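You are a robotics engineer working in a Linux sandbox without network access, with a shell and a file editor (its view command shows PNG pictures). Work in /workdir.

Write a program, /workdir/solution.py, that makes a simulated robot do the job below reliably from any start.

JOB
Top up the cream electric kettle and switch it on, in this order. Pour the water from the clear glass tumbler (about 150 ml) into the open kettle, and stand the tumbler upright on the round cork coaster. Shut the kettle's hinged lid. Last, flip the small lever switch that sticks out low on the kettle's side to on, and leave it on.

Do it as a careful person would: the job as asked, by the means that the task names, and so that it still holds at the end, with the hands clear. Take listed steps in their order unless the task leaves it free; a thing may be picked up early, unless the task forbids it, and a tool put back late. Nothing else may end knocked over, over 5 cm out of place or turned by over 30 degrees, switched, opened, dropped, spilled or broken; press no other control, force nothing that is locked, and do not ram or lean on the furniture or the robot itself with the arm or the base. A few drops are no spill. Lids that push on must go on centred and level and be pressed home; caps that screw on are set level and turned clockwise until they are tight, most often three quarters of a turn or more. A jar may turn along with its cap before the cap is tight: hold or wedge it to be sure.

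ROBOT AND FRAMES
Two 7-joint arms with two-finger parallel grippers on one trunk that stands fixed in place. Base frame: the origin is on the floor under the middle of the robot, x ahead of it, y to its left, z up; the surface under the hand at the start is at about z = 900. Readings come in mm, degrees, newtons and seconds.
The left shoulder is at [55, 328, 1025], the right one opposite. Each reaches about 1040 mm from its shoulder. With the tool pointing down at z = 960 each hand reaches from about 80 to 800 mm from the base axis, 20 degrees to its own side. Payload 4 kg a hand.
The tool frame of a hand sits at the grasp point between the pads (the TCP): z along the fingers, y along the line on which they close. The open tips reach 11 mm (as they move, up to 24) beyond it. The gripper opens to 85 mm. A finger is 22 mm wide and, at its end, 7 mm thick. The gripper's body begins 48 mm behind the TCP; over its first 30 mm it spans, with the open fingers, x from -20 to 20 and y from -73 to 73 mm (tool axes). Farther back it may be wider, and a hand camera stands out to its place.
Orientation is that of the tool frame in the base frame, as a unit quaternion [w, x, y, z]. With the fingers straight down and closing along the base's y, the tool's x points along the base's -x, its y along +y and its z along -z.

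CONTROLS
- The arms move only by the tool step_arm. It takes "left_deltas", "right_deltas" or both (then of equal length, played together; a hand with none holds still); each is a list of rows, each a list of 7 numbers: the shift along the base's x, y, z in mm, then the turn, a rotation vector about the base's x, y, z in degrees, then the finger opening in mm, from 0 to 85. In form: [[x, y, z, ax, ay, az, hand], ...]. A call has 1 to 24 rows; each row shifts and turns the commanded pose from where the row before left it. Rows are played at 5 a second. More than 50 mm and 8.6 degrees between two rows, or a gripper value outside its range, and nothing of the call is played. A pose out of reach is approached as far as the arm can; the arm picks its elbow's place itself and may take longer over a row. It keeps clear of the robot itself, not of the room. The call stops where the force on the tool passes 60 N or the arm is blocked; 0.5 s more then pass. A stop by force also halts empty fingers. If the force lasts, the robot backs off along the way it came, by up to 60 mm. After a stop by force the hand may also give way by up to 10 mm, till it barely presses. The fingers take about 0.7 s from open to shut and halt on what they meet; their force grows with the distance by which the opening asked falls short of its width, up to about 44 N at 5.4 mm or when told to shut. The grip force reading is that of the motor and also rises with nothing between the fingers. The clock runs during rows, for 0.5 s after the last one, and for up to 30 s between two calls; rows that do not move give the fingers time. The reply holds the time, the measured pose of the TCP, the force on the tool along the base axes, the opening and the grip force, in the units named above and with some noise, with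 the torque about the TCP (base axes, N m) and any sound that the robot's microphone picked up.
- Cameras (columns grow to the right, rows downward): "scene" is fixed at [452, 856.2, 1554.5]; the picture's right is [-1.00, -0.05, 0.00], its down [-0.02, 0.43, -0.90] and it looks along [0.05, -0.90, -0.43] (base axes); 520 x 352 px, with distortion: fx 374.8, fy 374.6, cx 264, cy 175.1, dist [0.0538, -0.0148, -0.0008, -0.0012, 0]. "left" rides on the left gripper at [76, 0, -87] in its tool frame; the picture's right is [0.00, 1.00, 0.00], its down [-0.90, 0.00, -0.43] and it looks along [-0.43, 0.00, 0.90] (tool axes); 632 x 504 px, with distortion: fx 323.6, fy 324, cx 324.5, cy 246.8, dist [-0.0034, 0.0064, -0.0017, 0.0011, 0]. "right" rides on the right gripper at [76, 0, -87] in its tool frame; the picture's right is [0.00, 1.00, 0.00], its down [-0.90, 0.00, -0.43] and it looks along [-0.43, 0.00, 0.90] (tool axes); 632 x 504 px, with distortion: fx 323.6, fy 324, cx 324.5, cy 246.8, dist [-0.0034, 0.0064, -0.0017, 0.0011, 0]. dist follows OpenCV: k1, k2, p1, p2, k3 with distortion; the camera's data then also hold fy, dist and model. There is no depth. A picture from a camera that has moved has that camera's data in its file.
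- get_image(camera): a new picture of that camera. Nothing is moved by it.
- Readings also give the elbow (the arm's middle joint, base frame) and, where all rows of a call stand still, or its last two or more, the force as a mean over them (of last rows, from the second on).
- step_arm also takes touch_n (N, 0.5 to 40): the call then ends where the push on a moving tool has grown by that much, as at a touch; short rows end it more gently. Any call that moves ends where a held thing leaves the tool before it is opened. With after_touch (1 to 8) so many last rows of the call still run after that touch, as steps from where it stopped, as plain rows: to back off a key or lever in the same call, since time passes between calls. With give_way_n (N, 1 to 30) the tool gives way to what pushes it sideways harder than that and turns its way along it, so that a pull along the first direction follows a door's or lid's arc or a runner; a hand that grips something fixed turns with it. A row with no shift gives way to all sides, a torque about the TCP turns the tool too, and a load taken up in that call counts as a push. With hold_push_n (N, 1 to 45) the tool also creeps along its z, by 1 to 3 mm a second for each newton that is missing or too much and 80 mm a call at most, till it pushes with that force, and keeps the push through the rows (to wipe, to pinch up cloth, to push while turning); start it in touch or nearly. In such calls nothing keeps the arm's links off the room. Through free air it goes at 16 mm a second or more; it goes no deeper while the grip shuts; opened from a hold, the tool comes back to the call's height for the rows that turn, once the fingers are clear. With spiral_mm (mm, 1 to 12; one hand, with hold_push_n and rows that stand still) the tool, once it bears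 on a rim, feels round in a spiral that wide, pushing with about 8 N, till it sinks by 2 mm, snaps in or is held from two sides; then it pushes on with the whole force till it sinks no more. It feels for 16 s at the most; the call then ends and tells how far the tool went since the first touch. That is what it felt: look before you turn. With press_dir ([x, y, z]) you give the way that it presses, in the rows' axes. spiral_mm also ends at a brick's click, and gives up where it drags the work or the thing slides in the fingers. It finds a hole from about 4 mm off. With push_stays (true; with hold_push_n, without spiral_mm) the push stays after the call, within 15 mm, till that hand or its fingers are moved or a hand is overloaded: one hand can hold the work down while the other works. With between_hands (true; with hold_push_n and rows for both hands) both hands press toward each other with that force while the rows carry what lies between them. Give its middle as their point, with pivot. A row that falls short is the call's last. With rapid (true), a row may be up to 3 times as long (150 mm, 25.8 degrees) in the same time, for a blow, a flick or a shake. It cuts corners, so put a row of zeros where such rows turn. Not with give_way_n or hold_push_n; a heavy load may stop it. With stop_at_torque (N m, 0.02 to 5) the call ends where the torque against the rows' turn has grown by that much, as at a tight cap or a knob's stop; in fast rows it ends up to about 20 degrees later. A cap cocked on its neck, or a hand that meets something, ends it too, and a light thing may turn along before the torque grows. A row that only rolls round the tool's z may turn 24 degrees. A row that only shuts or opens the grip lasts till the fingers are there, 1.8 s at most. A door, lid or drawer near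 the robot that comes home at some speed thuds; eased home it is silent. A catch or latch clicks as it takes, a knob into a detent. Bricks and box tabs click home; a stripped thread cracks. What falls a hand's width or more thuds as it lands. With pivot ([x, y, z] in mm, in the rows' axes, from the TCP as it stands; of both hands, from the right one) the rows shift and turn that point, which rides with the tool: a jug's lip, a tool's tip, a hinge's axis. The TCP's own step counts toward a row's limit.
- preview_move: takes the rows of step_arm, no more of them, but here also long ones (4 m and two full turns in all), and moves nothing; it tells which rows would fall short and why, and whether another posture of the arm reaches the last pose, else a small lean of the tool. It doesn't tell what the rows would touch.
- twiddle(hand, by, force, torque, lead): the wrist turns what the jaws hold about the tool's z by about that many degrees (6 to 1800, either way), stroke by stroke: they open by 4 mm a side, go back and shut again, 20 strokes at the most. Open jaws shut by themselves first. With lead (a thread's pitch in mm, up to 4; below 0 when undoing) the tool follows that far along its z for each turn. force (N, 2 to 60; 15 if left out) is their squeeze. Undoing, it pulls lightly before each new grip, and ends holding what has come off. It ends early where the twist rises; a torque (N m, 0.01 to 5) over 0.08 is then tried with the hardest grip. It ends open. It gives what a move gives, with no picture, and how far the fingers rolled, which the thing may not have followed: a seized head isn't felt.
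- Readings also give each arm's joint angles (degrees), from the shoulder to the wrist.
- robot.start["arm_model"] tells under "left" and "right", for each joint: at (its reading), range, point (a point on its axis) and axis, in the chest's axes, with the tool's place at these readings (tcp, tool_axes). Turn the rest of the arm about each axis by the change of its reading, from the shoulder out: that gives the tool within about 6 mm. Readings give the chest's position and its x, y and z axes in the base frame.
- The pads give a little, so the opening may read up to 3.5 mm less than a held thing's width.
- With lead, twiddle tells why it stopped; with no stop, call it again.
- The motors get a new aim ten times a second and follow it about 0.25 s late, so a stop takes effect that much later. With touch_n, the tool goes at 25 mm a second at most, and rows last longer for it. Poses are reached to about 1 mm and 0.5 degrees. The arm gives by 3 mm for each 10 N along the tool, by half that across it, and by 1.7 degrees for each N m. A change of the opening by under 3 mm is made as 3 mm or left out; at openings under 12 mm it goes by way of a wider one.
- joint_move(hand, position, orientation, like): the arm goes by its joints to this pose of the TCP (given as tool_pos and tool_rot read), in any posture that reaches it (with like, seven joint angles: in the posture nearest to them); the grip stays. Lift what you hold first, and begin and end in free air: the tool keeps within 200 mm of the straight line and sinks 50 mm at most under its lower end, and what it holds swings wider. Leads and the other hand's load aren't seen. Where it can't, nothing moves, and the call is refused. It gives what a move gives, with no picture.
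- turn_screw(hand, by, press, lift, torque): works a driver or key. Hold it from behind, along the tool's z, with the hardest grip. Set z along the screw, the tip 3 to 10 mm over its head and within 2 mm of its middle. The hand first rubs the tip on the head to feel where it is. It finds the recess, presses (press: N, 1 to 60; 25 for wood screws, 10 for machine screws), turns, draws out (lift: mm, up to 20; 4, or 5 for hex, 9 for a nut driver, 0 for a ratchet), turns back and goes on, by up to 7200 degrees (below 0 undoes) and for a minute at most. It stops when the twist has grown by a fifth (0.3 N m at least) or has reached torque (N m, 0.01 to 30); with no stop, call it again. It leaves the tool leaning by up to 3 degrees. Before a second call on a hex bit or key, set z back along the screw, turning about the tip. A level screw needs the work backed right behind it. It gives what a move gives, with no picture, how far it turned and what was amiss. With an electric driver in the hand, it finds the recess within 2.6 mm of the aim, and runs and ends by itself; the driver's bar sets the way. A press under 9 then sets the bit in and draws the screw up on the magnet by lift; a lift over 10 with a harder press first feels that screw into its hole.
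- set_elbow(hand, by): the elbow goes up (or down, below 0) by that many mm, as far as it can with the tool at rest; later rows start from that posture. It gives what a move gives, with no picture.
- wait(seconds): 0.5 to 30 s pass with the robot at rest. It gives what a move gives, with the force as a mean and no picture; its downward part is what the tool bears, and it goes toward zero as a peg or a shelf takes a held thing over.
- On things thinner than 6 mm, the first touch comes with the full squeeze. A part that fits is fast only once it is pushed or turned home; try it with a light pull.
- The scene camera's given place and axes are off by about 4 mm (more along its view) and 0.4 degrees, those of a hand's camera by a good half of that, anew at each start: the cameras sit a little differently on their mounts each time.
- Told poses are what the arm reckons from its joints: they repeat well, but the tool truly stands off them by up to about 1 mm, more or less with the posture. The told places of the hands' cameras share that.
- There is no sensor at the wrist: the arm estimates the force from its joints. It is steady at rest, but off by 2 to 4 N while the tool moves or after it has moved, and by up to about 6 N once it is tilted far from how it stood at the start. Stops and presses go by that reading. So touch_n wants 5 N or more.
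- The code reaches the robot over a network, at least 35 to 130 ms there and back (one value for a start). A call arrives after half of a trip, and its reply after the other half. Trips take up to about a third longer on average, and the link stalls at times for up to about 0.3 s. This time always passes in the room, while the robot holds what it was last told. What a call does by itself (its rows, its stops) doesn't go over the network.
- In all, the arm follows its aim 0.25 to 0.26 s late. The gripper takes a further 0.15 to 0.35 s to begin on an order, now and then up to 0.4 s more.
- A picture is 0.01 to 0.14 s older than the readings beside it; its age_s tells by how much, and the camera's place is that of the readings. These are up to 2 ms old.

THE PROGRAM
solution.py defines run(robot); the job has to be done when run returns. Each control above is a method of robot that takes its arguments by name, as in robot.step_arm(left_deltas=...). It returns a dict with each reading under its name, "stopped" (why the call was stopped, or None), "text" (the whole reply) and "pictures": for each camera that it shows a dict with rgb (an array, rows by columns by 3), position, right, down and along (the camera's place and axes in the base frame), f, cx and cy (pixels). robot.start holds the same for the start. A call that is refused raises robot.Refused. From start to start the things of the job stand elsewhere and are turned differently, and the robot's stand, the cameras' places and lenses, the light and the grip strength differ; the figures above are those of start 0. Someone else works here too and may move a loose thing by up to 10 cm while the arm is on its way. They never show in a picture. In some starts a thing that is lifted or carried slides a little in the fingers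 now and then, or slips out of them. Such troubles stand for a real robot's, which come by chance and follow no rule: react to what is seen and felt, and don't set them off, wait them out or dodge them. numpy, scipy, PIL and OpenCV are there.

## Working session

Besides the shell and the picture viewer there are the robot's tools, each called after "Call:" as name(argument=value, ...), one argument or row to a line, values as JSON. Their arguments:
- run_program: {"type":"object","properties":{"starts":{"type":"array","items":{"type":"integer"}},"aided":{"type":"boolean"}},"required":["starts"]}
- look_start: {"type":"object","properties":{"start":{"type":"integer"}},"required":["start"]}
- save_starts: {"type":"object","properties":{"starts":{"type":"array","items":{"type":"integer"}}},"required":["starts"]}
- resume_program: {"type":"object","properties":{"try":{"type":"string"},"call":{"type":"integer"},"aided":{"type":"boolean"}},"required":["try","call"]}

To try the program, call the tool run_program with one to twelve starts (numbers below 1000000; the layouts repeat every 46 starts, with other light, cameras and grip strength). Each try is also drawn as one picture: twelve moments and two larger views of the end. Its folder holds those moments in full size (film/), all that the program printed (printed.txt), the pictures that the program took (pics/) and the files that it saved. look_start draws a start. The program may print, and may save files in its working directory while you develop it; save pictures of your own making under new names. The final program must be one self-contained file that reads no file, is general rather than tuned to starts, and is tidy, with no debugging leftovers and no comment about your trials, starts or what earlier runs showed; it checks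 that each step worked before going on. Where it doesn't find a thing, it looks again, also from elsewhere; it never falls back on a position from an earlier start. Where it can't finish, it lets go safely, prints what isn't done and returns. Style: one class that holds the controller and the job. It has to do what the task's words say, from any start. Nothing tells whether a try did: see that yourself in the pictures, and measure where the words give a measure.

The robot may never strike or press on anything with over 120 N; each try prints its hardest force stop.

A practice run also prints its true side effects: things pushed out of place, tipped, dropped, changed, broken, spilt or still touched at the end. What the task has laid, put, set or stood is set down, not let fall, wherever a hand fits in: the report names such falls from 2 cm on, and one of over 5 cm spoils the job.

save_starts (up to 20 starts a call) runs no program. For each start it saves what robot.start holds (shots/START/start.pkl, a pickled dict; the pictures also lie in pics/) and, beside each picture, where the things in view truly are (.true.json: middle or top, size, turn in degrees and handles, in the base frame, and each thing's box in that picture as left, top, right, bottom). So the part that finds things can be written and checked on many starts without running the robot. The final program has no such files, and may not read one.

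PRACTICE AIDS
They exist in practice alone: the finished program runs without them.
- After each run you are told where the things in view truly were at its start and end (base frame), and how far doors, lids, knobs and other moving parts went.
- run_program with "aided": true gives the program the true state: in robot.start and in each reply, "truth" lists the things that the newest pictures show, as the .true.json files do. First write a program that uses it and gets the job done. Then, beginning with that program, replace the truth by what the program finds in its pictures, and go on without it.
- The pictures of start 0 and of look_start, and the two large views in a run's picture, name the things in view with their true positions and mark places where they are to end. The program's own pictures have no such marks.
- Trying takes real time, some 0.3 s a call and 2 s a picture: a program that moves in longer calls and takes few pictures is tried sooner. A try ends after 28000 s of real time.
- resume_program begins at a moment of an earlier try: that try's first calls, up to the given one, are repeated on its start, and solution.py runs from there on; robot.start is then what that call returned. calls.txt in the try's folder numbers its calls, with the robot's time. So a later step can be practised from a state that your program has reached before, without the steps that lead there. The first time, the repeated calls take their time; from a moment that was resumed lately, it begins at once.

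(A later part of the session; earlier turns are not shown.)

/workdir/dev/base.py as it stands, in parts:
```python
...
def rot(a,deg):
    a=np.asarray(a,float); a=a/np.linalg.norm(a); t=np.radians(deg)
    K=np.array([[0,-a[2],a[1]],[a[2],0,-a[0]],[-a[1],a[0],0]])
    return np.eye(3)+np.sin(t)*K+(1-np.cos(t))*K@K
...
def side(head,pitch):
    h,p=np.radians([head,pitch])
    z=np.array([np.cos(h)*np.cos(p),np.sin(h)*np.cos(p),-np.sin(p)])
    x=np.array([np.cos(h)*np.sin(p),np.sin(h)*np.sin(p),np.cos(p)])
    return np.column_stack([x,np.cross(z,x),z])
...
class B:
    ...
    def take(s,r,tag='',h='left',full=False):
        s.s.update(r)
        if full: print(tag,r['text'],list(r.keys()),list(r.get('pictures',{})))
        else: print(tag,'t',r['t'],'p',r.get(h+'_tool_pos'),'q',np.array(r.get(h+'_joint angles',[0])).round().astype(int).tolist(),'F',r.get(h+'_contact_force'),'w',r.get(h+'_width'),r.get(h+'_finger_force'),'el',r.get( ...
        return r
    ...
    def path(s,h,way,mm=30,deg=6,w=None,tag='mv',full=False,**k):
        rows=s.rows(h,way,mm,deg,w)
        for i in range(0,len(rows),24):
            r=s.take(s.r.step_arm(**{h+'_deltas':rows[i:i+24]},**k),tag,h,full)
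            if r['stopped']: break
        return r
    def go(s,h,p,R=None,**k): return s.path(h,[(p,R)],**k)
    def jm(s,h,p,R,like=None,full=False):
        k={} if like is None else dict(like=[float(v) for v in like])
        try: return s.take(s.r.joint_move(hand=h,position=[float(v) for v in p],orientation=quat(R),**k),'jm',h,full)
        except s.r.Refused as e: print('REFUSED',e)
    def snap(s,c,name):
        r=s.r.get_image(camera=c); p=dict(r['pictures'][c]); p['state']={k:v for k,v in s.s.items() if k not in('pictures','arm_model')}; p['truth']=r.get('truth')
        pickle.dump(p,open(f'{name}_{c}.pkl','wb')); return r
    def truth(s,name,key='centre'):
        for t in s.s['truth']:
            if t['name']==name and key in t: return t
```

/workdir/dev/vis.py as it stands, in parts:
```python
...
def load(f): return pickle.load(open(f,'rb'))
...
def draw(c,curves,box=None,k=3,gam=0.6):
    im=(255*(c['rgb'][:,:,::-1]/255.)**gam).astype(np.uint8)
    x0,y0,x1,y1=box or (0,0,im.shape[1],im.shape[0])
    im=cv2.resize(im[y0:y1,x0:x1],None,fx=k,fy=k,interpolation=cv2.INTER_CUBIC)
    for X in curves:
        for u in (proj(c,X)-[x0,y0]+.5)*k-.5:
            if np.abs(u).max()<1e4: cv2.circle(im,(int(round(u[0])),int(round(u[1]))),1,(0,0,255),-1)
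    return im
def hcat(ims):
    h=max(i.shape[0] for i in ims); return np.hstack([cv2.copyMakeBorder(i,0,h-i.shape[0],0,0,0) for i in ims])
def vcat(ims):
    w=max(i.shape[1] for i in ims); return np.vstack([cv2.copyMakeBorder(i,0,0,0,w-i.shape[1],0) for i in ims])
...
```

```bash
cd /workdir && cat > dev/aided.py <<'E'
def D(a): return np.array([np.cos(np.radians(a)),np.sin(np.radians(a)),0])
Z=np.array([0,0,1.]); S=np.array([55,328,1025.]); PH=17
def heading(p):
    d=np.array(p[:2])-S[:2]; r=np.linalg.norm(d); a=np.degrees(np.arctan2(d[1],d[0])); L=296
    return a-max(12,np.degrees(np.arccos(np.clip((r*r+L*L-330**2)/(2*r*L),-1,1))))
def run(robot):
    b=B(robot); L='left'
    def tb(): t=b.truth('tumbler'); p,R=b.pose(L); print('     tumbler',t['centre'],t['tilt'],'in tool',R.T@(np.array(t['centre'])-p),'dz',round(t['centre'][2]-p[2],1)); return np.array(t['centre'])
    b.jm('right',[420,-325,1380],side(0,45),like=[0,-10,0,75,0,70,0])
    if not b.jm(L,[400,100,1280],side(-75,58),like=[16,0,0,71,156,-90,-130]):
        b.jm(L,[520,60,1330],side(-55,25),like=[25,-5,0,85,110,-35,-100])
        b.go(L,[400,100,1280],side(-75,58),mm=45,deg=8)
    b.snap(L,'a')
    b.go(L,[560,30,1290],side(-50,40),mm=45,deg=8); b.snap(L,'k')
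    lid=b.truth('kettle lid'); yaw=b.truth('electric kettle')['yaw']; K=np.array(lid['pivot'])-62*D(yaw); K[2]=0
    T=tb(); h=heading(T); R=side(h,PH); g=np.array([T[0],T[1],944.]); d=D(h)
    b.go(L,g-d*100+[0,0,190],side(h,40),mm=45,deg=8); b.snap(L,'b')
    T=tb(); h=heading(T); R=side(h,PH); g=np.array([T[0],T[1],944.]); d=D(h)
    b.go(L,g-d*75+[0,0,40],R); b.snap(L,'c')
    T=tb(); g=np.array([T[0],T[1],944.])
    b.path(L,[(g-d*40+[0,0,5],R),(g,R)],mm=8,touch_n=6); b.snap(L,'e'); tb()
    b.go(L,g,R,w=0); b.snap(L,'f'); tb()
    b.go(L,g+[0,0,30],R,mm=10); tb()
    b.go(L,g+[0,0,150],R,mm=20); b.snap(L,'g'); tb()
    def pose(th,above):
        psi=yaw+np.interp(th,[55,90,118],[2,-20,-26]); H=np.interp(th,[0,30,45,60,90,118],[112,100,86,70,50,42])
        Rt=rot(np.cross(Z,D(psi)),th); lip=K-D(psi)*18+D(psi-90)*6+Z*(1112+H)
        return lip-Rt@D(psi)*39-Rt@Z*above, Rt@side(psi+88,PH)
    p0,R0=pose(0,48); stage=p0-D(-50)*150+Z*20
    p,_=b.pose(L)
    b.go(L,[p[0]*.7+stage[0]*.3,p[1]*.7+stage[1]*.3,stage[2]],side(h*.7-15,PH),mm=20); tb()
    b.go(L,stage,R0,mm=20); b.snap(L,'h'); T=tb()
    above=T[2]+46-b.pose(L)[0][2]
    b.go(L,*pose(0,above),mm=20); b.snap(L,'i'); T=tb()
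    above=T[2]+46-b.pose(L)[0][2]
    for ths in (range(5,41,5),np.arange(42,61,2),np.arange(62,77,2),np.arange(78,93,2),np.arange(95,119,3)):
        b.path(L,[pose(t,above) for t in ths],deg=8,tag='pour %d'%ths[-1]); b.snap('scene','p%d'%ths[-1]); b.snap(L,'p%d'%ths[-1]); tb()
    b.take(robot.wait(seconds=2),'w')
    b.path(L,[pose(t,above) for t in range(112,-1,-7)],deg=8.5); tb()
    b.go(L,stage,R0,mm=30); b.snap(L,'j')
    C=np.array(b.truth('coaster')['centre']); h=heading(C); R=side(h,PH); d=D(h)
    b.go(L,C-d*60+Z*250,R,mm=25); b.snap(L,'l'); tb()
    C=np.array(b.truth('coaster')['centre'])
    b.go(L,C-d*0+Z*(92-above+35),R,mm=25); b.snap(L,'m'); T=tb()
    C=np.array(b.truth('coaster')['centre']); p,_=b.pose(L); off=T-p
    tgt=C+Z*49-off
    b.go(L,tgt+Z*10,R,mm=10)
    b.go(L,tgt-Z*8,R,mm=2,touch_n=6); tb()
    p,R=b.pose(L); b.go(L,p,R,w=85); tb()
    b.path(L,[(p-d*70+Z*10,R),(p-d*90+Z*150,side(h,35))],mm=15); b.snap(L,'n'); tb()
    u=D(yaw+180); v=np.cross(Z,u); R=side(yaw+95,32)
    def tip(a,r=92,off=0): return K-62*u+1115*Z+(u*np.cos(np.radians(a))+Z*np.sin(np.radians(a)))*r+v*28-R[:,2]*20
    b.go(L,[560,30,1290],side(-50,40),w=0,mm=40); b.snap(L,'o')
    b.path(L,[(tip(110)-R[:,2]*70,R),(tip(110),R)],mm=25); b.snap('scene','q110'); b.snap(L,'q110')
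    for a0,a1 in ((110,90),(90,75),(75,55),(55,35),(35,20)):
        b.path(L,[(tip(a),R) for a in np.arange(a0-2.5,a1-.1,-2.5)],tag='lid %d'%a1,touch_n=15); print('     lid',b.truth('kettle lid')['now']); b.snap('scene','q%d'%a1)
    b.go(L,tip(20)-Z*30,R,mm=2,touch_n=10,full=True); print('     lid',b.truth('kettle lid')['now']); b.snap(L,'r')
    p,_=b.pose(L); b.go(L,p+Z*50-R[:,2]*40,R); print('     lid',b.truth('kettle lid')['now'])
    b.go(L,[560,30,1290],side(-50,40),mm=40); b.snap(L,'s')
    W=np.array(b.truth('kettle switch')['handles'][0]); R=side(-40,40); c=W-R[:,2]*22+R[:,0]*11
    b.go(L,c-R[:,2]*110+Z*40,R,mm=40); b.snap(L,'t')
    b.go(L,c+Z*12,R,mm=20); b.snap(L,'u')
    for i in range(7):
        r=b.go(L,c+Z*(4-3*i),R,mm=2,touch_n=10,tag='sw %d'%(4-3*i)); print('     sw',b.truth('kettle switch')['now'],[k for k in r if 'left' not in k and 'right' not in k])
        if r['stopped']: break
    b.go(L,c+Z*20,R,mm=20); b.go(L,c-R[:,2]*110+Z*40,R,mm=40); b.snap(L,'v'); b.snap('scene','v')
    b.go(L,[500,60,1250],side(-55,40),mm=40)
E
cat dev/base.py dev/aided.py > solution.py
```

```text
(no output)
```

Call:
run_program(
  starts=[3],
  aided=true,
)

```text
start 3: the program crashed; ended at 73 s after 40 calls; force stops 0; side effects: glass is still touched; picture: runs/005_start3/film.png
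truly, at the start (base frame, mm): tumbler middle [305.0, -217.0, 946.0], turned -121.0 degrees; electric kettle middle [746.0, -140.0, 1014.0], turned -140.0 degrees; coaster top [297.0, 58.0, 906.0], turned -123.0 degrees; kettle lid middle [729.0, -155.0, 1172.0], turned to 82.0 degrees (shut 0.0, open 82.0); kettle switch middle [665.0, -82.0, 938.0], turned to 0.0 degrees (shut 0.0, open 14.0); sponge middle [570.0, 335.0, 916.0]; teacup middle [575.0, 200.0, 931.0], turned -70.0 degrees; blue cloth middle [614.0, -339.0, 901.0], its own corners [[509.0, -255.0, 902.0], [526.0, -442.0, 902.0], [714.0, -416.0, 901.0], [693.0, -232.0, 902.0]], 95% lying open; coaster middle [297.0, 58.0, 903.0], turned -123.0 degrees; teacup middle [570.0, 70.0, 931.0], turned -120.0 degrees; creased tissue middle [667.0, 496.0, 902.0], its own corners [[617.0, 549.0, 903.0], [626.0, 437.0, 900.0], [718.0, 443.0, 902.0], [711.0, 554.0, 902.0]], 100% lying open; dip dish middle [705.0, 220.0, 915.0], turned -90.0 degrees; teaspoon middle [720.0, 330.0, 907.0], turned -20.0 degrees
truly, at the end (base frame, mm): tumbler middle [714.0, 37.0, 1198.0], turned -83.0 degrees; electric kettle middle [746.0, -140.0, 1014.0], turned -140.0 degrees; coaster top [297.0, 58.0, 906.0], turned -123.0 degrees; kettle lid middle [730.0, -155.0, 1172.0], turned to 81.9 degrees (shut 0.0, open 82.0); kettle switch middle [665.0, -82.0, 938.0], turned to 0.0 degrees (shut 0.0, open 14.0); teacup middle [570.0, 70.0, 931.0], turned -120.0 degrees; lid middle [955.0, 110.0, 1007.0], turned -85.0 degrees; kettle base middle [770.0, -120.0, 911.0], turned -140.0 degrees; dip dish middle [705.0, 220.0, 915.0], turned -90.0 degrees; teacup middle [575.0, 200.0, 931.0], turned -70.0 degrees; tea tin middle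 [955.0, 110.0, 956.0], turned -85.0 degrees; teapot middle [885.0, 270.0, 959.0], turned -160.0 degrees; teaspoon middle [720.0, 330.0, 907.0], turned -20.0 degrees; kettle plug middle [1010.0, -230.0, 1010.0], turned -90.0 degrees; kettle base cord middle [952.0, -194.0, 917.0]
truly, parts that move: kettle lid turns from 0 (shut) to 82 (open) degrees: 82 at the start, 81.9 to 82 on the way, 81.9 at the end; kettle switch turns from 0 (shut) to 14 (open) degrees: 0 at the start, 0 to 0 on the way, 0 at the end; kitchen scale tare button slides from 0 (shut) to 2 (open) mm: -0 at the start, -0 to -0 on the way, -0 at the end
428.0, -140.1, 1196.4] q [32, 9, -1, 110, 82, -38, -65] F [-0.3, 0.6, -2.9] w 75.6 38.3 el [118.1, 300.1, 1441.0]  
     tumbler [428.0, -141.0, 1198.0] 0 in tool [1.8 0.3 0.3] dz 1.6
mv t 47.5 p [712.6, 36.8, 1195.7] q [18, 25, 14, 88, 86, -45, -76] F [-1.2, -0.1, -3.1] w 75.3 37.0 el [231.0, 280.1, 1406.1]  
     tumbler [714.0, 36.0, 1197.0] 1 in tool [ 1.7 -0.6  1.1] dz 1.3
mv t 50.6 p [808.4, -77.2, 1178.3] q [25, 42, 15, 62, 92, -37, -91] F [-1.8, 1.1, -4.8] w 75.3 37.8 el [318.1, 217.0, 1337.0]  
     tumbler [809.0, -79.0, 1180.0] 1 in tool [2.1 0.7 1.2] dz 1.7
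pour 40 t 53.7 p [823.8, -64.4, 1190.7] q [29, 39, 14, 67, 82, -22, -44] F [-1.0, 1.8, -3.8] w 75.3 37.2 el [297.0, 206.1, 1349.9]  
     tumbler [824.0, -67.0, 1192.0] 41 in tool [2.5 0.3 1.4] dz 1.3
pour 60 t 56.9 p [828.7, -66.1, 1191.6] q [33, 41, 21, 70, 62, -26, -8] F [-1.3, 0.0, -2.0] w 75.3 36.4 el [295.1, 186.1, 1342.9]  
     tumbler [828.0, -68.0, 1192.0] 61 in tool [1.9 0.5 0.5] dz 0.4
pour 76 t 59.4 p [832.4, -79.4, 1197.6] q [30, 44, 23, 66, 62, -38, 6] F [-0.8, 1.5, -2.4] w 75.3 36.8 el [319.1, 188.1, 1323.9]  
     tumbler [832.0, -82.0, 1198.0] 76 in tool [ 2.2 -0.1  1.5] dz 0.4
pour 92 t 61.8 p [829.0, -92.7, 1202.0] q [27, 49, 24, 61, 59, -49, 23] F [-0.1, 0.6, -2.0] w 75.3 36.5 el [345.2, 190.9, 1301.0]  
     tumbler [828.0, -95.0, 1202.0] 93 in tool [ 2.2 -0.1  1.2] dz 0.0
pour 116 t 64.3 p [811.7, -102.8, 1210.7] q [27, 52, 26, 61, 50, -61, 51] F [-0.4, 0.4, -1.3] w 75.3 36.7 el [359.0, 184.2, 1283.0]  
     tumbler [811.0, -105.0, 1210.0] 117 in tool [1.9 0.  1.5] dz -0.7
w t 67.2 p [811.5, -103.2, 1210.8] q [27, 52, 26, 61, 50, -61, 51] F [-0.3, 0.8, -1.2] w 75.3 36.9 el [359.0, 184.2, 1283.0]  
mv t 71.3 p [807.9, -78.3, 1175.7] q [23, 42, 12, 62, 93, -36, -91] F [0.0, 1.2, -1.3] w 75.3 36.6 el [320.1, 223.0, 1337.9]  
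     tumbler [809.0, -80.0, 1177.0] 1 in tool [1.8 0.2 1.5] dz 1.3
mv t 73.2 p [712.7, 38.5, 1196.4] q [14, 25, 10, 88, 87, -43, -75] F [0.8, 0.4, -1.7] w 75.3 36.7 el [231.8, 291.0, 1407.0]  
Traceback (most recent call last):
  File "solution.py", line 113, in run
    C=np.array(b.truth('coaster')['centre']); h=heading(C); R=side(h,PH); d=D(h)
               ~~~~~~~~~~~~~~~~~~^^^^^^^^^^
TypeError: 'NoneType' object is not subscriptable
```

```bash
cd /workdir; head -32 runs/005_start3/printed.txt | cut -c1-200; sed -i "s/np.array(b.truth('coaster')\['centre'\])/np.array(b.truth('coaster','top')['top'])-3*Z/g" dev/aided.py; cat dev/base.py dev/aided.py > solution.py; cd runs/005_start3; python3 - <<'E'
import sys; sys.path.insert(0,'../../dev')
from vis import *
A=[draw(load(f'p{t}_scene.pkl'),[],(0,100,260,300),1.5) for t in (40,60,76,116)]
B=[draw(load(f'p{t}_left.pkl'),[],None,0.617,0.8) for t in (40,60,76,116)]
cv2.imwrite('../../dev/m1.png',vcat([hcat(A),hcat(B)]))
E
```

```text
jm t 8.4 p [420.0, -324.6, 1380.0] q [-1, -17, -1, 74, 0, 78, 0] F [0.1, -0.9, -0.2] w 85.3 0.0 el [-63.0, -332.0, 1427.1]  
jm t 24.2 p [400.1, 99.8, 1279.7] q [24, 1, 11, 71, 152, -91, -123] F [0.4, 1.4, -0.2] w 85.3 0.1 el [67.9, 331.9, 1446.1]  
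mv t 26.1 p [560.2, 30.5, 1290.4] q [27, 8, 10, 74, 149, -58, -140] F [-0.6, 1.1, 0.3] w 85.3 0.1 el [112.8, 309.1, 1442.0]  
     tumbler [305.0, -217.0, 946.0] 0 in tool [-247.6  354.4  241.1] dz -344.4
mv t 28.6 p [292.4, -117.3, 1133.6] q [40, 0, -6, 111, 129, -37, -110] F [0.1, 0.4, 1.1] w 85.3 0.0 el [64.0, 333.9, 1446.0]  
     tumbler [305.0, -217.0, 946.0] 0 in tool [-79.8  -0.8 197.3] dz -187.6
mv t 31.3 p [296.9, -142.9, 984.5] q [44, 31, 4, 139, 45, -67, -9] F [0.7, 0.5, 1.6] w 85.3 0.0 el [216.9, 183.1, 1385.8]  
     tumbler [305.0, -217.0, 946.0] 0 in tool [-14.6   1.2  82.6] dz -38.5
mv t 35.6 p [304.1, -216.9, 943.6] q [51, 40, 1, 129, 35, -65, -6] F [0.2, 1.0, 0.5] w 85.3 0.1 el [237.0, 121.9, 1345.0]  
     tumbler [305.0, -217.0, 946.0] 0 in tool [ 2.4 -0.9 -0.5] dz 2.4
mv t 37.3 p [305.7, -216.8, 944.7] q [51, 41, 0, 130, 35, -65, -6] F [-0.1, 0.4, -0.5] w 75.6 38.3 el [238.1, 121.1, 1344.0]  
     tumbler [306.0, -217.0, 946.0] 0 in tool [ 1.3 -0.3 -0.2] dz 1.3
mv t 38.7 p [303.8, -217.2, 973.4] q [51, 36, 1, 129, 37, -61, -10] F [-0.3, 1.1, -5.0] w 75.6 38.1 el [219.0, 142.1, 1366.0]  
     tumbler [304.0, -218.0, 975.0] 0 in tool [ 1.8 -0.1  0.3] dz 1.6
mv t 40.8 p [306.8, -217.2, 1093.7] q [47, 18, -4, 122, 49, -41, -29] F [-0.3, 0.7, -4.6] w 75.6 38.5 el [150.8, 240.0, 1426.0]  
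     tumbler [307.0, -218.0, 1095.0] 0 in tool [ 1.5 -0.1  0.4] dz 1.3
mv t 43.5 p [428.0, -140.1, 1196.4] q [32, 9, -1, 110, 82, -38, -65] F [-0.3, 0.6, -2.9] w 75.6 38.3 el [118.1, 300.1, 1441.0]  
     tumbler [428.0, -141.0, 1198.0] 0 in tool [1.8 0.3 0.3] dz 1.6
mv t 47.5 p [712.6, 36.8, 1195.7] q [18, 25, 14, 88, 86, -45, -76] F [-1.2, -0.1, -3.1] w 75.3 37.0 el [231.0, 280.1, 1406.1]  
     tumbler [714.0, 36.0, 1197.0] 1 in tool [ 1.7 -0.6  1.1] dz 1.3
mv t 50.6 p [808.4, -77.2, 1178.3] q [25, 42, 15, 62, 92, -37, -91] F [-1.8, 1.1, -4.8] w 75.3 37.8 el [318.1, 217.0, 1337.0]  
     tumbler [809.0, -79.0, 1180.0] 1 in tool [2.1 0.7 1.2] dz 1.7
pour 40 t 53.7 p [823.8, -64.4, 1190.7] q [29, 39, 14, 67, 82, -22, -44] F [-1.0, 1.8, -3.8] w 75.3 37.2 el [297.0, 206.1, 1349.9]  
     tumbler [824.0, -67.0, 1192.0] 41 in tool [2.5 0.3 1.4] dz 1.3
pour 60 t 56.9 p [828.7, -66.1, 1191.6] q [33, 41, 21, 70, 62, -26, -8] F [-1.3, 0.0, -2.0] w 75.3 36.4 el [295.1, 186.1, 1342.9]  
     tumbler [828.0, -68.0, 1192.0] 61 in tool [1.9 0.5 0.5] dz 0.4
pour 76 t 59.4 p [832.4, -79.4, 1197.6] q [30, 44, 23, 66, 62, -38, 6] F [-0.8, 1.5, -2.4] w 75.3 36.8 el [319.1, 188.1, 1323.9]  
     tumbler [832.0, -82.0, 1198.0] 76 in tool [ 2.2 -0.1  1.5] dz 0.4
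pour 92 t 61.8 p [829.0, -92.7, 1202.0] q [27, 49, 24, 61, 59, -49, 23] F [-0.1, 0.6, -2.0] w 75.3 36.5 el [345.2, 190.9, 1301.0]  
     tumbler [828.0, -95.0, 1202.0] 93 in tool [ 2.2 -0.1  1.2] dz 0.0
pour 116 t 64.3 p [811.7, -102.8, 1210.7] q [27, 52, 26, 61, 50, -61, 51] F [-0.4, 0.4, -1.3] w 75.3 36.7 el [359.0, 184.2, 1283.0]  
     tumbler [811.0, -105.0, 1210.0] 117 in tool [1.9 0.  1.5] dz -0.7
```

View /workdir/dev/m1.png

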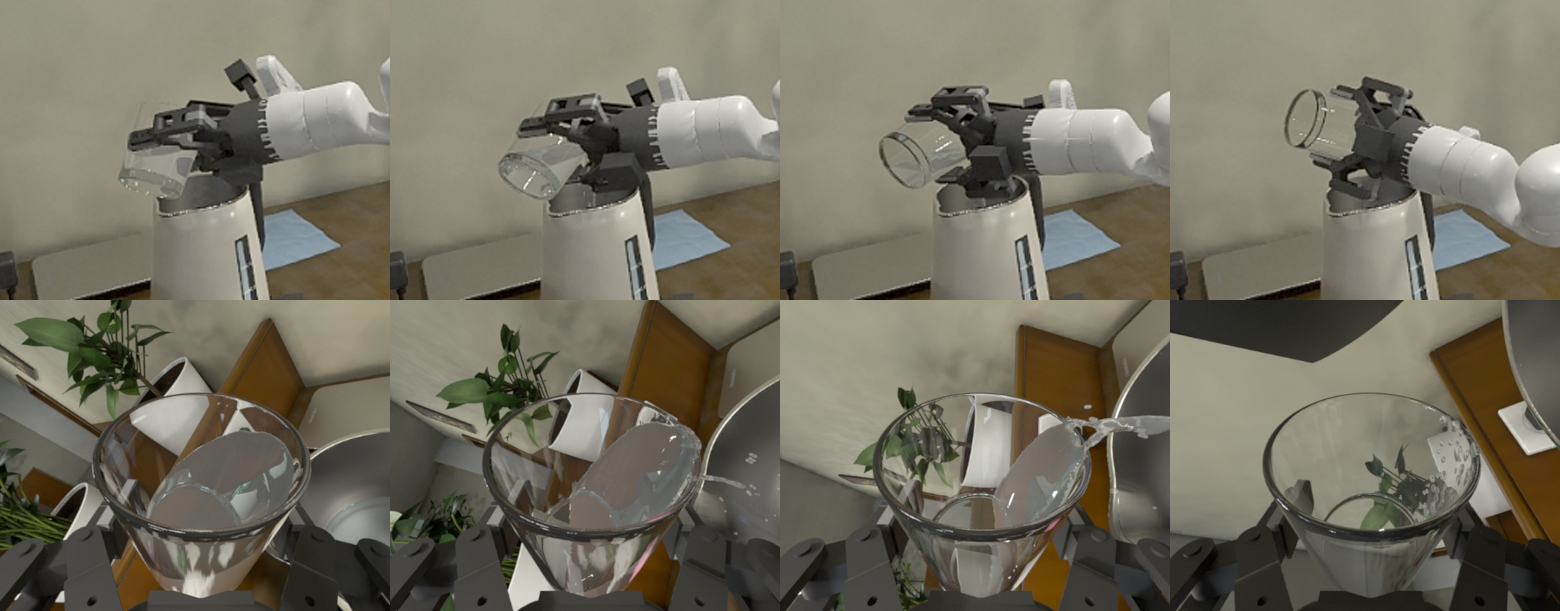

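Call:
run_program(
  starts=[3],
  aided=true,
)

```text
start 3: the program ran to its end; ended at 133 s after 85 calls; force stops 0; side effects: none; picture: runs/006_start3/film.png
truly, at the start (base frame, mm): tumbler middle [305.0, -217.0, 946.0], turned -121.0 degrees; electric kettle middle [746.0, -140.0, 1014.0], turned -140.0 degrees; coaster top [297.0, 58.0, 906.0], turned -123.0 degrees; kettle lid middle [729.0, -155.0, 1172.0], turned to 82.0 degrees (shut 0.0, open 82.0); kettle switch middle [665.0, -82.0, 938.0], turned to 0.0 degrees (shut 0.0, open 14.0); sponge middle [570.0, 335.0, 916.0]; teacup middle [575.0, 200.0, 931.0], turned -70.0 degrees; blue cloth middle [614.0, -339.0, 901.0], its own corners [[509.0, -255.0, 902.0], [526.0, -442.0, 902.0], [714.0, -416.0, 901.0], [693.0, -232.0, 902.0]], 95% lying open; coaster middle [297.0, 58.0, 903.0], turned -123.0 degrees; teacup middle [570.0, 70.0, 931.0], turned -120.0 degrees; creased tissue middle [667.0, 496.0, 902.0], its own corners [[617.0, 549.0, 903.0], [626.0, 437.0, 900.0], [718.0, 443.0, 902.0], [711.0, 554.0, 902.0]], 100% lying open; dip dish middle [705.0, 220.0, 915.0], turned -90.0 degrees; teaspoon middle [720.0, 330.0, 907.0], turned -20.0 degrees
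truly, at the end (base frame, mm): tumbler middle [297.0, 58.0, 952.0], turned -151.0 degrees; electric kettle middle [746.0, -140.0, 1014.0], turned -140.0 degrees; coaster top [297.0, 58.0, 906.0], turned -123.0 degrees; kettle lid middle [768.0, -123.0, 1115.0], turned to -0.0 degrees (shut 0.0, open 82.0); kettle switch middle [667.0, -82.0, 928.0], turned to 14.0 degrees (shut 0.0, open 14.0); teacup middle [570.0, 70.0, 931.0], turned -120.0 degrees; teacup middle [575.0, 200.0, 931.0], turned -70.0 degrees; coaster middle [297.0, 58.0, 903.0], turned -123.0 degrees; dip dish middle [705.0, 220.0, 915.0], turned -90.0 degrees
truly, parts that move: kettle lid turns from 0 (shut) to 82 (open) degrees: 82 at the start, -0 to 82 on the way, -0 at the end; kettle switch turns from 0 (shut) to 14 (open) degrees: 0 at the start, 0 to 14 on the way, 14 at the end; kitchen scale tare button slides from 0 (shut) to 2 (open) mm: -0 at the start, -0 to -0 on the way, -0 at the end
h', 'pictures'] []
     lid -0.0
mv t 110.7 p [734.2, -47.1, 1211.7] q [28, 30, 13, 62, 136, -41, -134] F [-0.8, -0.3, 0.2] w 0.0 21.6 el [251.0, 234.0, 1387.2]  
     lid -0.0
mv t 113.4 p [561.2, 29.3, 1289.4] q [31, 8, 15, 74, 147, -57, -139] F [0.4, 0.8, 1.6] w 0.0 21.3 el [112.0, 306.0, 1442.1]  
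mv t 116.0 p [588.4, -19.4, 1076.1] q [36, 17, 8, 102, 136, -16, -131] F [-1.8, 0.6, 1.6] w 0.0 20.8 el [164.2, 261.9, 1427.0]  
mv t 118.3 p [654.1, -74.0, 976.2] q [26, 35, -9, 94, 129, -3, -121] F [-1.0, 0.9, 0.4] w 0.0 21.2 el [278.9, 230.9, 1370.0]  
sw 4 t 119.8 p [653.5, -73.9, 969.0] q [25, 36, -10, 94, 129, -1, -120] F [-0.9, -0.3, 1.5] w 0.0 20.9 el [284.1, 233.0, 1366.9]  
     sw 0.0 ['stopped', 'text', 't', 'chest position', 'chest axes', 'truth', 'pictures']
sw 1 t 120.8 p [653.1, -73.9, 965.9] q [23, 36, -13, 95, 129, 0, -119] F [-2.0, 1.4, 1.8] w 0.0 21.3 el [289.0, 238.1, 1365.0]  
     sw 0.0 ['stopped', 'text', 't', 'chest position', 'chest axes', 'truth', 'pictures']
sw -2 t 122.6 p [653.5, -72.7, 961.1] q [23, 37, -14, 95, 129, 1, -118] F [-2.1, 0.2, 3.0] w 0.0 21.3 el [292.9, 239.1, 1363.0]  
     sw 5.2 ['stopped', 'text', 't', 'chest position', 'chest axes', 'truth', 'pictures']
sw -5 t 124.2 p [653.7, -74.2, 961.4] q [22, 37, -14, 95, 129, 1, -118] F [0.2, -0.4, 0.7] w 0.0 21.5 el [294.8, 241.1, 1362.9]  
     sw 14.0 ['stopped', 'text', 't', 'chest position', 'chest axes', 'heard', 'truth', 'pictures']
sw -8 t 125.4 p [652.7, -73.6, 956.5] q [21, 37, -16, 95, 129, 2, -118] F [-0.1, -0.5, 1.6] w 0.0 21.5 el [298.8, 244.0, 1359.8]  
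     sw 14.0 ['stopped', 'text', 't', 'chest position', 'chest axes', 'truth', 'pictures']
sw -11 t 126.4 p [653.0, -74.0, 954.3] q [20, 38, -17, 95, 129, 2, -118] F [-1.3, -0.2, 3.3] w 0.0 21.9 el [302.0, 244.9, 1359.1]  
     sw 14.0 ['stopped', 'text', 't', 'chest position', 'chest axes', 'truth', 'pictures']
sw -14 t 127.4 p [653.2, -73.9, 954.0] q [20, 38, -18, 96, 130, 4, -117] F [-4.1, 1.3, 8.5] w 0.0 29.1 el [303.9, 248.1, 1356.9]  
     sw 14.0 ['stopped', 'text', 't', 'chest position', 'chest axes', 'truth', 'pictures']
mv t 129.2 p [654.5, -73.4, 979.4] q [27, 34, -6, 94, 126, -5, -118] F [-1.7, 1.2, 1.3] w 0.0 21.5 el [274.1, 227.1, 1371.8]  
mv t 130.7 p [588.6, -19.2, 1075.2] q [37, 17, 9, 102, 135, -16, -130] F [-0.3, -0.5, 1.2] w 0.0 21.5 el [163.0, 260.2, 1427.2]  
mv t 132.9 p [500.0, 61.1, 1250.3] q [30, 0, 16, 90, 142, -56, -127] F [-1.1, -0.2, 1.3] w 0.0 21.5 el [61.0, 336.0, 1446.0]
```

```bash
cd /workdir; sed -n '38,90p' runs/006_start3/printed.txt | grep -v '^right\|^chest' | cut -c1-260; cd runs/006_start3; python3 - <<'E'
import sys; sys.path.insert(0,'../../dev')
from vis import *
A=[draw(load(f'{t}_left.pkl'),[],None,0.7,0.8) for t in ('k','l','m','n','q110','s','t','v')]
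cv2.imwrite('../../dev/m1.png',vcat([hcat(A[:4]),hcat(A[4:])]))
E
```

```text
     tumbler [315.0, 114.0, 1159.0] 0 in tool [ 4.3 -0.7  0.2] dz 4.1
mv t 79.5 p [296.8, 57.2, 982.4] q [1, 34, 4, 129, 113, -81, -15] F [0.5, 1.2, -2.4] w 75.3 35.9 el [295.0, 330.0, 1373.9]  
     tumbler [296.0, 56.0, 986.0] 1 in tool [3.8 0.4 0.3] dz 3.6
mv t 80.8 p [299.0, 59.4, 958.8] q [1, 38, 5, 130, 112, -80, -11] F [1.7, 0.5, -1.8] w 75.3 35.9 el [318.2, 329.1, 1356.9]  
mv t 83.2 p [297.9, 59.3, 947.7] q [1, 40, 5, 130, 111, -80, -8] F [1.1, 0.0, 0.9] w 75.3 36.0 el [332.0, 329.8, 1346.1] stopped in row 9 (left hand): the force on the tool changed by as much as was asked; the commanded pose now lies on the row's line, as far 
     tumbler [297.0, 58.0, 952.0] 0 in tool [4.6 0.4 0.2] dz 4.3
mv t 84.4 p [297.9, 59.3, 947.7] q [1, 40, 5, 130, 111, -80, -8] F [1.0, -0.2, 0.7] w 85.3 0.0 el [332.0, 329.8, 1346.1]  
     tumbler [297.0, 58.0, 952.0] 0 in tool [4.6 0.4 0.2] dz 4.3
mv t 88.2 p [324.8, 145.4, 1097.9] q [0, 10, 11, 111, 132, -93, -48] F [0.4, -0.3, -0.2] w 85.3 0.0 el [135.0, 336.1, 1438.9]  
     tumbler [297.0, 58.0, 952.0] 0 in tool [-66.5   0.5 159. ] dz -145.9
mv t 90.9 p [560.2, 30.4, 1290.1] q [31, 8, 16, 74, 148, -58, -140] F [-1.7, 0.2, 1.6] w 0.0 21.3 el [112.0, 304.9, 1442.0]  
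mv t 94.5 p [667.6, -145.3, 1212.8] q [44, 28, 18, 66, 144, -33, -147] F [-1.3, -1.2, -0.2] w 0.0 21.6 el [207.9, 194.1, 1394.9]  
lid 90 t 97.0 p [693.5, -127.3, 1216.7] q [41, 30, 18, 62, 143, -36, -146] F [-0.5, -1.5, 1.7] w 0.0 21.7 el [225.0, 196.0, 1387.9]  
     lid 80.2
lid 75 t 98.9 p [711.4, -110.8, 1214.5] q [37, 31, 16, 61, 140, -37, -142] F [-1.9, 0.1, 0.9] w 0.0 21.2 el [238.1, 203.0, 1385.1]  
     lid -0.0
lid 55 t 101.2 p [732.9, -92.9, 1200.3] q [33, 33, 14, 60, 138, -38, -138] F [-1.8, -1.3, 1.4] w 0.0 21.4 el [257.0, 209.0, 1377.0]  
     lid -0.0
lid 35 t 103.5 p [751.7, -78.0, 1178.4] q [29, 34, 10, 61, 136, -35, -134] F [-2.3, -0.4, 2.7] w 0.0 20.7 el [271.9, 219.1, 1371.1]  
     lid -0.0
lid 20 t 105.5 p [759.4, -70.9, 1157.9] q [26, 36, 8, 62, 134, -34, -130] F [-1.6, -0.3, 1.7] w 0.0 21.5 el [284.1, 223.9, 1364.9]  
     lid -0.0
mv t: 109.4
left_tool_pos: [758.4, -71.0, 1141.8]
left_tool_rot: [0.184, 0.806, -0.333, 0.453]
left_contact_force: [-0.5, 0.7, 3.1]
left_torque: [0.12, -0.15, -0.18]
left_width: 0.0
left_finger_force: 21.5
left_joint angles: [26.4, 35.7, 6.8, 66.0, 131.1, -30.1, -125.7]
left_elbow: [282.9, 225.9, 1365.9]
left joints allow a turn about the tool's z of: [330.0, -50.0]
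stopped in row 16 (left hand): the force on the tool changed by as much as was asked; the commanded pose now lies on the row's line, as far along as the tool got ['stopped', 'text', 't', 'left_tool_pos', 'left_tool_rot', 'left_contact_force', 'left_torque', 'l
     lid -0.0
mv t 110.7 p [734.2, -47.1, 1211.7] q [28, 30, 13, 62, 136, -41, -134] F [-0.8, -0.3, 0.2] w 0.0 21.6 el [251.0, 234.0, 1387.2]  
     lid -0.0
mv t 113.4 p [561.2, 29.3, 1289.4] q [31, 8, 15, 74, 147, -57, -139] F [0.4, 0.8, 1.6] w 0.0 21.3 el [112.0, 306.0, 1442.1]  
mv t 116.0 p [588.4, -19.4, 1076.1] q [36, 17, 8, 102, 136, -16, -131] F [-1.8, 0.6, 1.6] w 0.0 20.8 el [164.2, 261.9, 1427.0]  
mv t 118.3 p [654.1, -74.0, 976.2] q [26, 35, -9, 94, 129, -3, -121] F [-1.0, 0.9, 0.4] w 0.0 21.2 el [278.9, 230.9, 1370.0]  
sw 4 t 119.8 p [653.5, -73.9, 969.0] q [25, 36, -10, 94, 129, -1, -120] F [-0.9, -0.3, 1.5] w 0.0 20.9 el [284.1, 233.0, 1366.9]  
     sw 0.0 ['stopped', 'text', 't', 'chest position', 'chest axes', 'truth', 'pictures']
sw 1 t 120.8 p [653.1, -73.9, 965.9] q [23, 36, -13, 95, 129, 0, -119] F [-2.0, 1.4, 1.8] w 0.0 21.3 el [289.0, 238.1, 1365.0]  
     sw 0.0 ['stopped', 'text', 't', 'chest position', 'chest axes', 'truth', 'pictures']
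```

View /workdir/dev/m1.png

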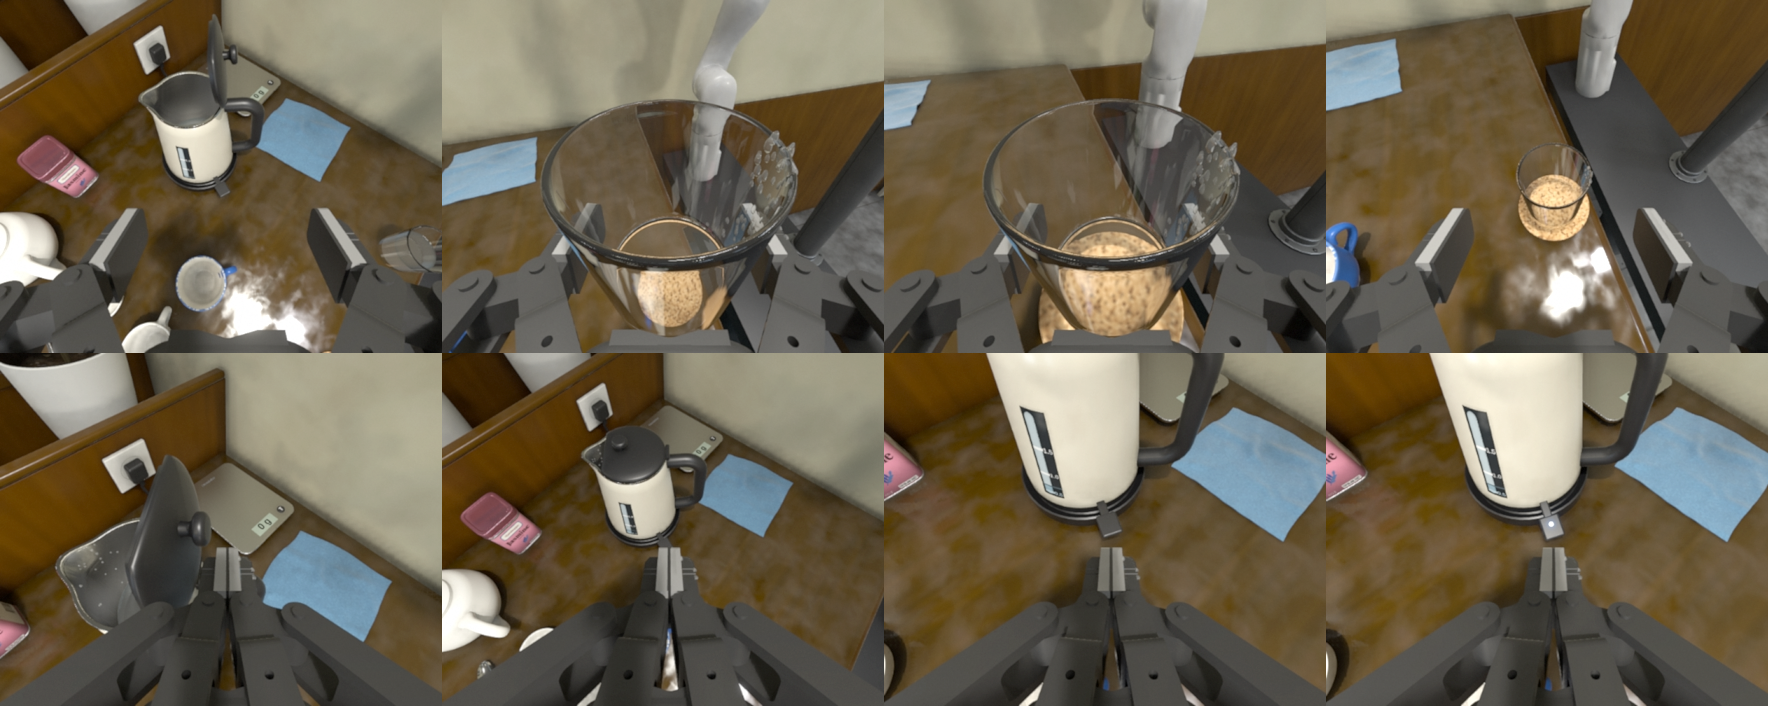

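```bash
cd /workdir && df -h . | tail -1 && sed -i "s/r.get('sound','')/r.get('heard','')/" dev/base.py && cat > dev/aided.py <<'E'
def D(a): return np.array([np.cos(np.radians(a)),np.sin(np.radians(a)),0])
Z=np.array([0,0,1.]); S=np.array([55,328,1025.]); PH=17
def heading(p,b):
    d=np.array(p[:2])-S[:2]; r=np.linalg.norm(d); a=np.degrees(np.arctan2(d[1],d[0])); L=296
    h0=a-max(8,np.degrees(np.arccos(np.clip((r*r+L*L-330**2)/(2*r*L),-1,1))))
    yaw=b.truth('electric kettle')['yaw']; K=np.array(b.truth('kettle lid')['pivot'])-62*D(yaw); K[2]=0
    obs=[(K+[-200,190,0],43),(K+[-228,142,0],12),(K+[-195,320,0],43),(K+[-200,455,0],50),(K,90),(K+115*D(160),16),(K+120*D(yaw),20)]
    best=None
    for h in np.arange(-140,10,3.):
        w=np.array([p[0],p[1],0])-L*D(h)
        if np.linalg.norm(w[:2]-S[:2])<315: continue
        c=min(np.linalg.norm(np.array([p[0],p[1],0])-D(h)*al+D(h+90)*la-o)-ro-rr for o,ro in obs for al,la,rr in((0,45,12),(0,-45,12),(60,55,18),(60,-55,18),(100,50,20),(100,-50,20),(150,0,46),(200,0,46),(250,0,40)))
        sc=min(c,30)-0.15*abs(h-h0)
        if best is None or sc>best[0]: best=(sc,h,c)
    print('     heading',round(h0),best[1],'clear',round(best[2])); return best[1]
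def run(robot):
    b=B(robot); L='left'; M=dict(mm=45,deg=8)
    def tb():
        t=b.truth('tumbler'); p,R=b.pose(L); print('     tumbler',t['centre'],t['tilt'],'in tool',R.T@(np.array(t['centre'])-p),'coaster',b.truth('coaster','top')['top']); return np.array(t['centre'])
    def co(): return np.array(b.truth('coaster','top')['top'])-3*Z
    tb()
    b.jm('right',[420,-325,1380],side(0,45),like=[0,-10,0,75,0,70,0])
    if not b.jm(L,[380,230,1270],side(-80,56),like=[0,0,0,75,150,-95,-110]): return
    b.snap(L,'v1'); tb()
    b.go(L,[410,-40,1270],side(-85,48),**M); b.snap(L,'v2'); tb()
    b.go(L,[560,30,1290],side(-50,40),**M); b.snap(L,'k')
    lid=b.truth('kettle lid'); yaw=b.truth('electric kettle')['yaw']; K=np.array(lid['pivot'])-62*D(yaw); K[2]=0
    for attempt in range(4):
        T=tb(); h=heading(T,b); R=side(h,PH); g=np.array([T[0],T[1],944.]); d=D(h)
        b.go(L,g-d*70+[0,0,190],side(h,40),**M); b.snap(L,'b%d'%attempt)
        if np.linalg.norm(tb()-T)>8: continue
        b.go(L,g-d*72+[0,0,50],R); b.snap(L,'c%d'%attempt)
        if np.linalg.norm(tb()-T)>8: b.go(L,g-d*70+[0,0,190],R); continue
        b.path(L,[(g-d*40+[0,0,12],R),(g,R)],mm=8,touch_n=6); b.snap(L,'e%d'%attempt)
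        if np.linalg.norm(tb()-T)>8: b.go(L,g-d*72+[0,0,50],R); b.go(L,g-d*70+[0,0,190],R); continue
        b.go(L,g,R,w=0); b.snap(L,'f%d'%attempt); tb()
        r=b.go(L,g+[0,0,20],R,mm=7); tb()
        if not r['stopped']: r=b.go(L,g+[0,0,110],R,mm=20); b.snap(L,'g%d'%attempt); tb()
        if r['stopped'] or r['left_width']<60:
            b.go(L,b.pose(L)[0],R,w=85); b.go(L,g-d*72+[0,0,120],R); continue
        break
    def pose(th,above):
        psi=yaw+np.interp(th,[55,90,118],[2,-20,-26]); H=np.interp(th,[0,30,45,60,90,118],[112,100,86,70,50,42])
        Rt=rot(np.cross(Z,D(psi)),th); lip=K-D(psi)*18+D(psi-90)*6+Z*(1112+H)
        return lip-Rt@D(psi)*39-Rt@Z*above, Rt@side(psi+88,PH)
    p0,R0=pose(0,48); stage=p0-D(-50)*150+Z*20
    b.go(L,[520,20,1130],side(-62,PH),mm=20); b.snap(L,'h0'); tb()
    b.go(L,stage,R0,mm=20); b.snap(L,'h'); T=tb()
    above=T[2]+46-b.pose(L)[0][2]
    b.go(L,*pose(0,above),mm=20); b.snap(L,'i'); T=tb()
    above=T[2]+46-b.pose(L)[0][2]
    for ths in (range(5,36,5),np.arange(37,80,2),np.arange(82,119,3)):
        b.path(L,[pose(t,above) for t in ths],deg=8,tag='pour %d'%ths[-1]); b.snap(L,'p%d'%ths[-1]); tb()
    b.take(robot.wait(seconds=2),'w')
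    b.path(L,[pose(t,above) for t in range(112,-1,-7)],deg=8.5); tb()
    b.go(L,stage,R0,mm=30); b.snap(L,'j')
    for attempt in range(3):
        C=co(); h=heading(C,b); R=side(h,PH); d=D(h)
        b.go(L,C-d*50+Z*230,side(h,PH+15),mm=25); b.snap(L,'l%d'%attempt); tb()
        if np.linalg.norm(co()-C)>8: continue
        b.go(L,C-d*10+Z*(92-above+45),R,mm=25); b.snap(L,'m%d'%attempt); T=tb()
        if np.linalg.norm(co()-C)>8: b.go(L,C-d*10+Z*200,R,mm=25); continue
        break
    C=co(); p,_=b.pose(L); off=T-p
    tgt=C+Z*49-off
    b.go(L,tgt+Z*8,R,mm=10)
    b.go(L,tgt-Z*8,R,mm=2,touch_n=6); tb()
    p,R=b.pose(L); b.go(L,p,R,w=85); tb()
    b.path(L,[(p-d*40+Z*12,R),(p-d*72+Z*50,R),(p-d*70+Z*190,side(h,40))],mm=15); b.snap(L,'n'); tb()
    u=D(yaw+180); v=np.cross(Z,u); R=side(yaw+95,32)
    def tip(a,r=92,off=0): return K-62*u+1115*Z+(u*np.cos(np.radians(a))+Z*np.sin(np.radians(a)))*r+v*28-R[:,2]*20
    b.go(L,[560,30,1290],side(-50,40),**M); b.snap(L,'o')
    b.path(L,[(tip(110)-R[:,2]*70,R),(tip(110),R)],mm=25,w=0)
    b.path(L,[(tip(a),R) for a in np.arange(107,69,-2.5)],tag='lid',touch_n=15); print('     lid',b.truth('kettle lid')['now'])
    b.path(L,[(tip(a),R) for a in np.arange(60,14,-9)],tag='lid')
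    b.go(L,tip(15)-Z*20,R,mm=2,touch_n=8); print('     lid',b.truth('kettle lid')['now'])
    p,_=b.pose(L); b.go(L,p+Z*50-R[:,2]*40,R)
    b.go(L,[560,30,1290],side(-50,40),mm=40,w=85); b.snap(L,'s')
    W=np.array(b.truth('kettle switch')['handles'][0]); R=side(-42,40); c=W-R[:,2]*22+R[:,0]*11
    b.go(L,c-R[:,2]*90+Z*30,R,mm=40,w=0); b.snap(L,'t')
    b.go(L,c+Z*10,R,mm=20)
    r=b.go(L,c-Z*8,R,mm=2,touch_n=8,tag='sw'); print('     sw',b.truth('kettle switch')['now'])
    b.path(L,[(c+Z*20,R),(c-R[:,2]*90+Z*30,R)],mm=20); b.snap(L,'v')
    b.go(L,[500,60,1250],side(-55,40),mm=40)
    print(' '*3000)
E
cat dev/base.py dev/aided.py > solution.py
```

```text
/dev/vda        252G  1.6G   80G   2% /
```

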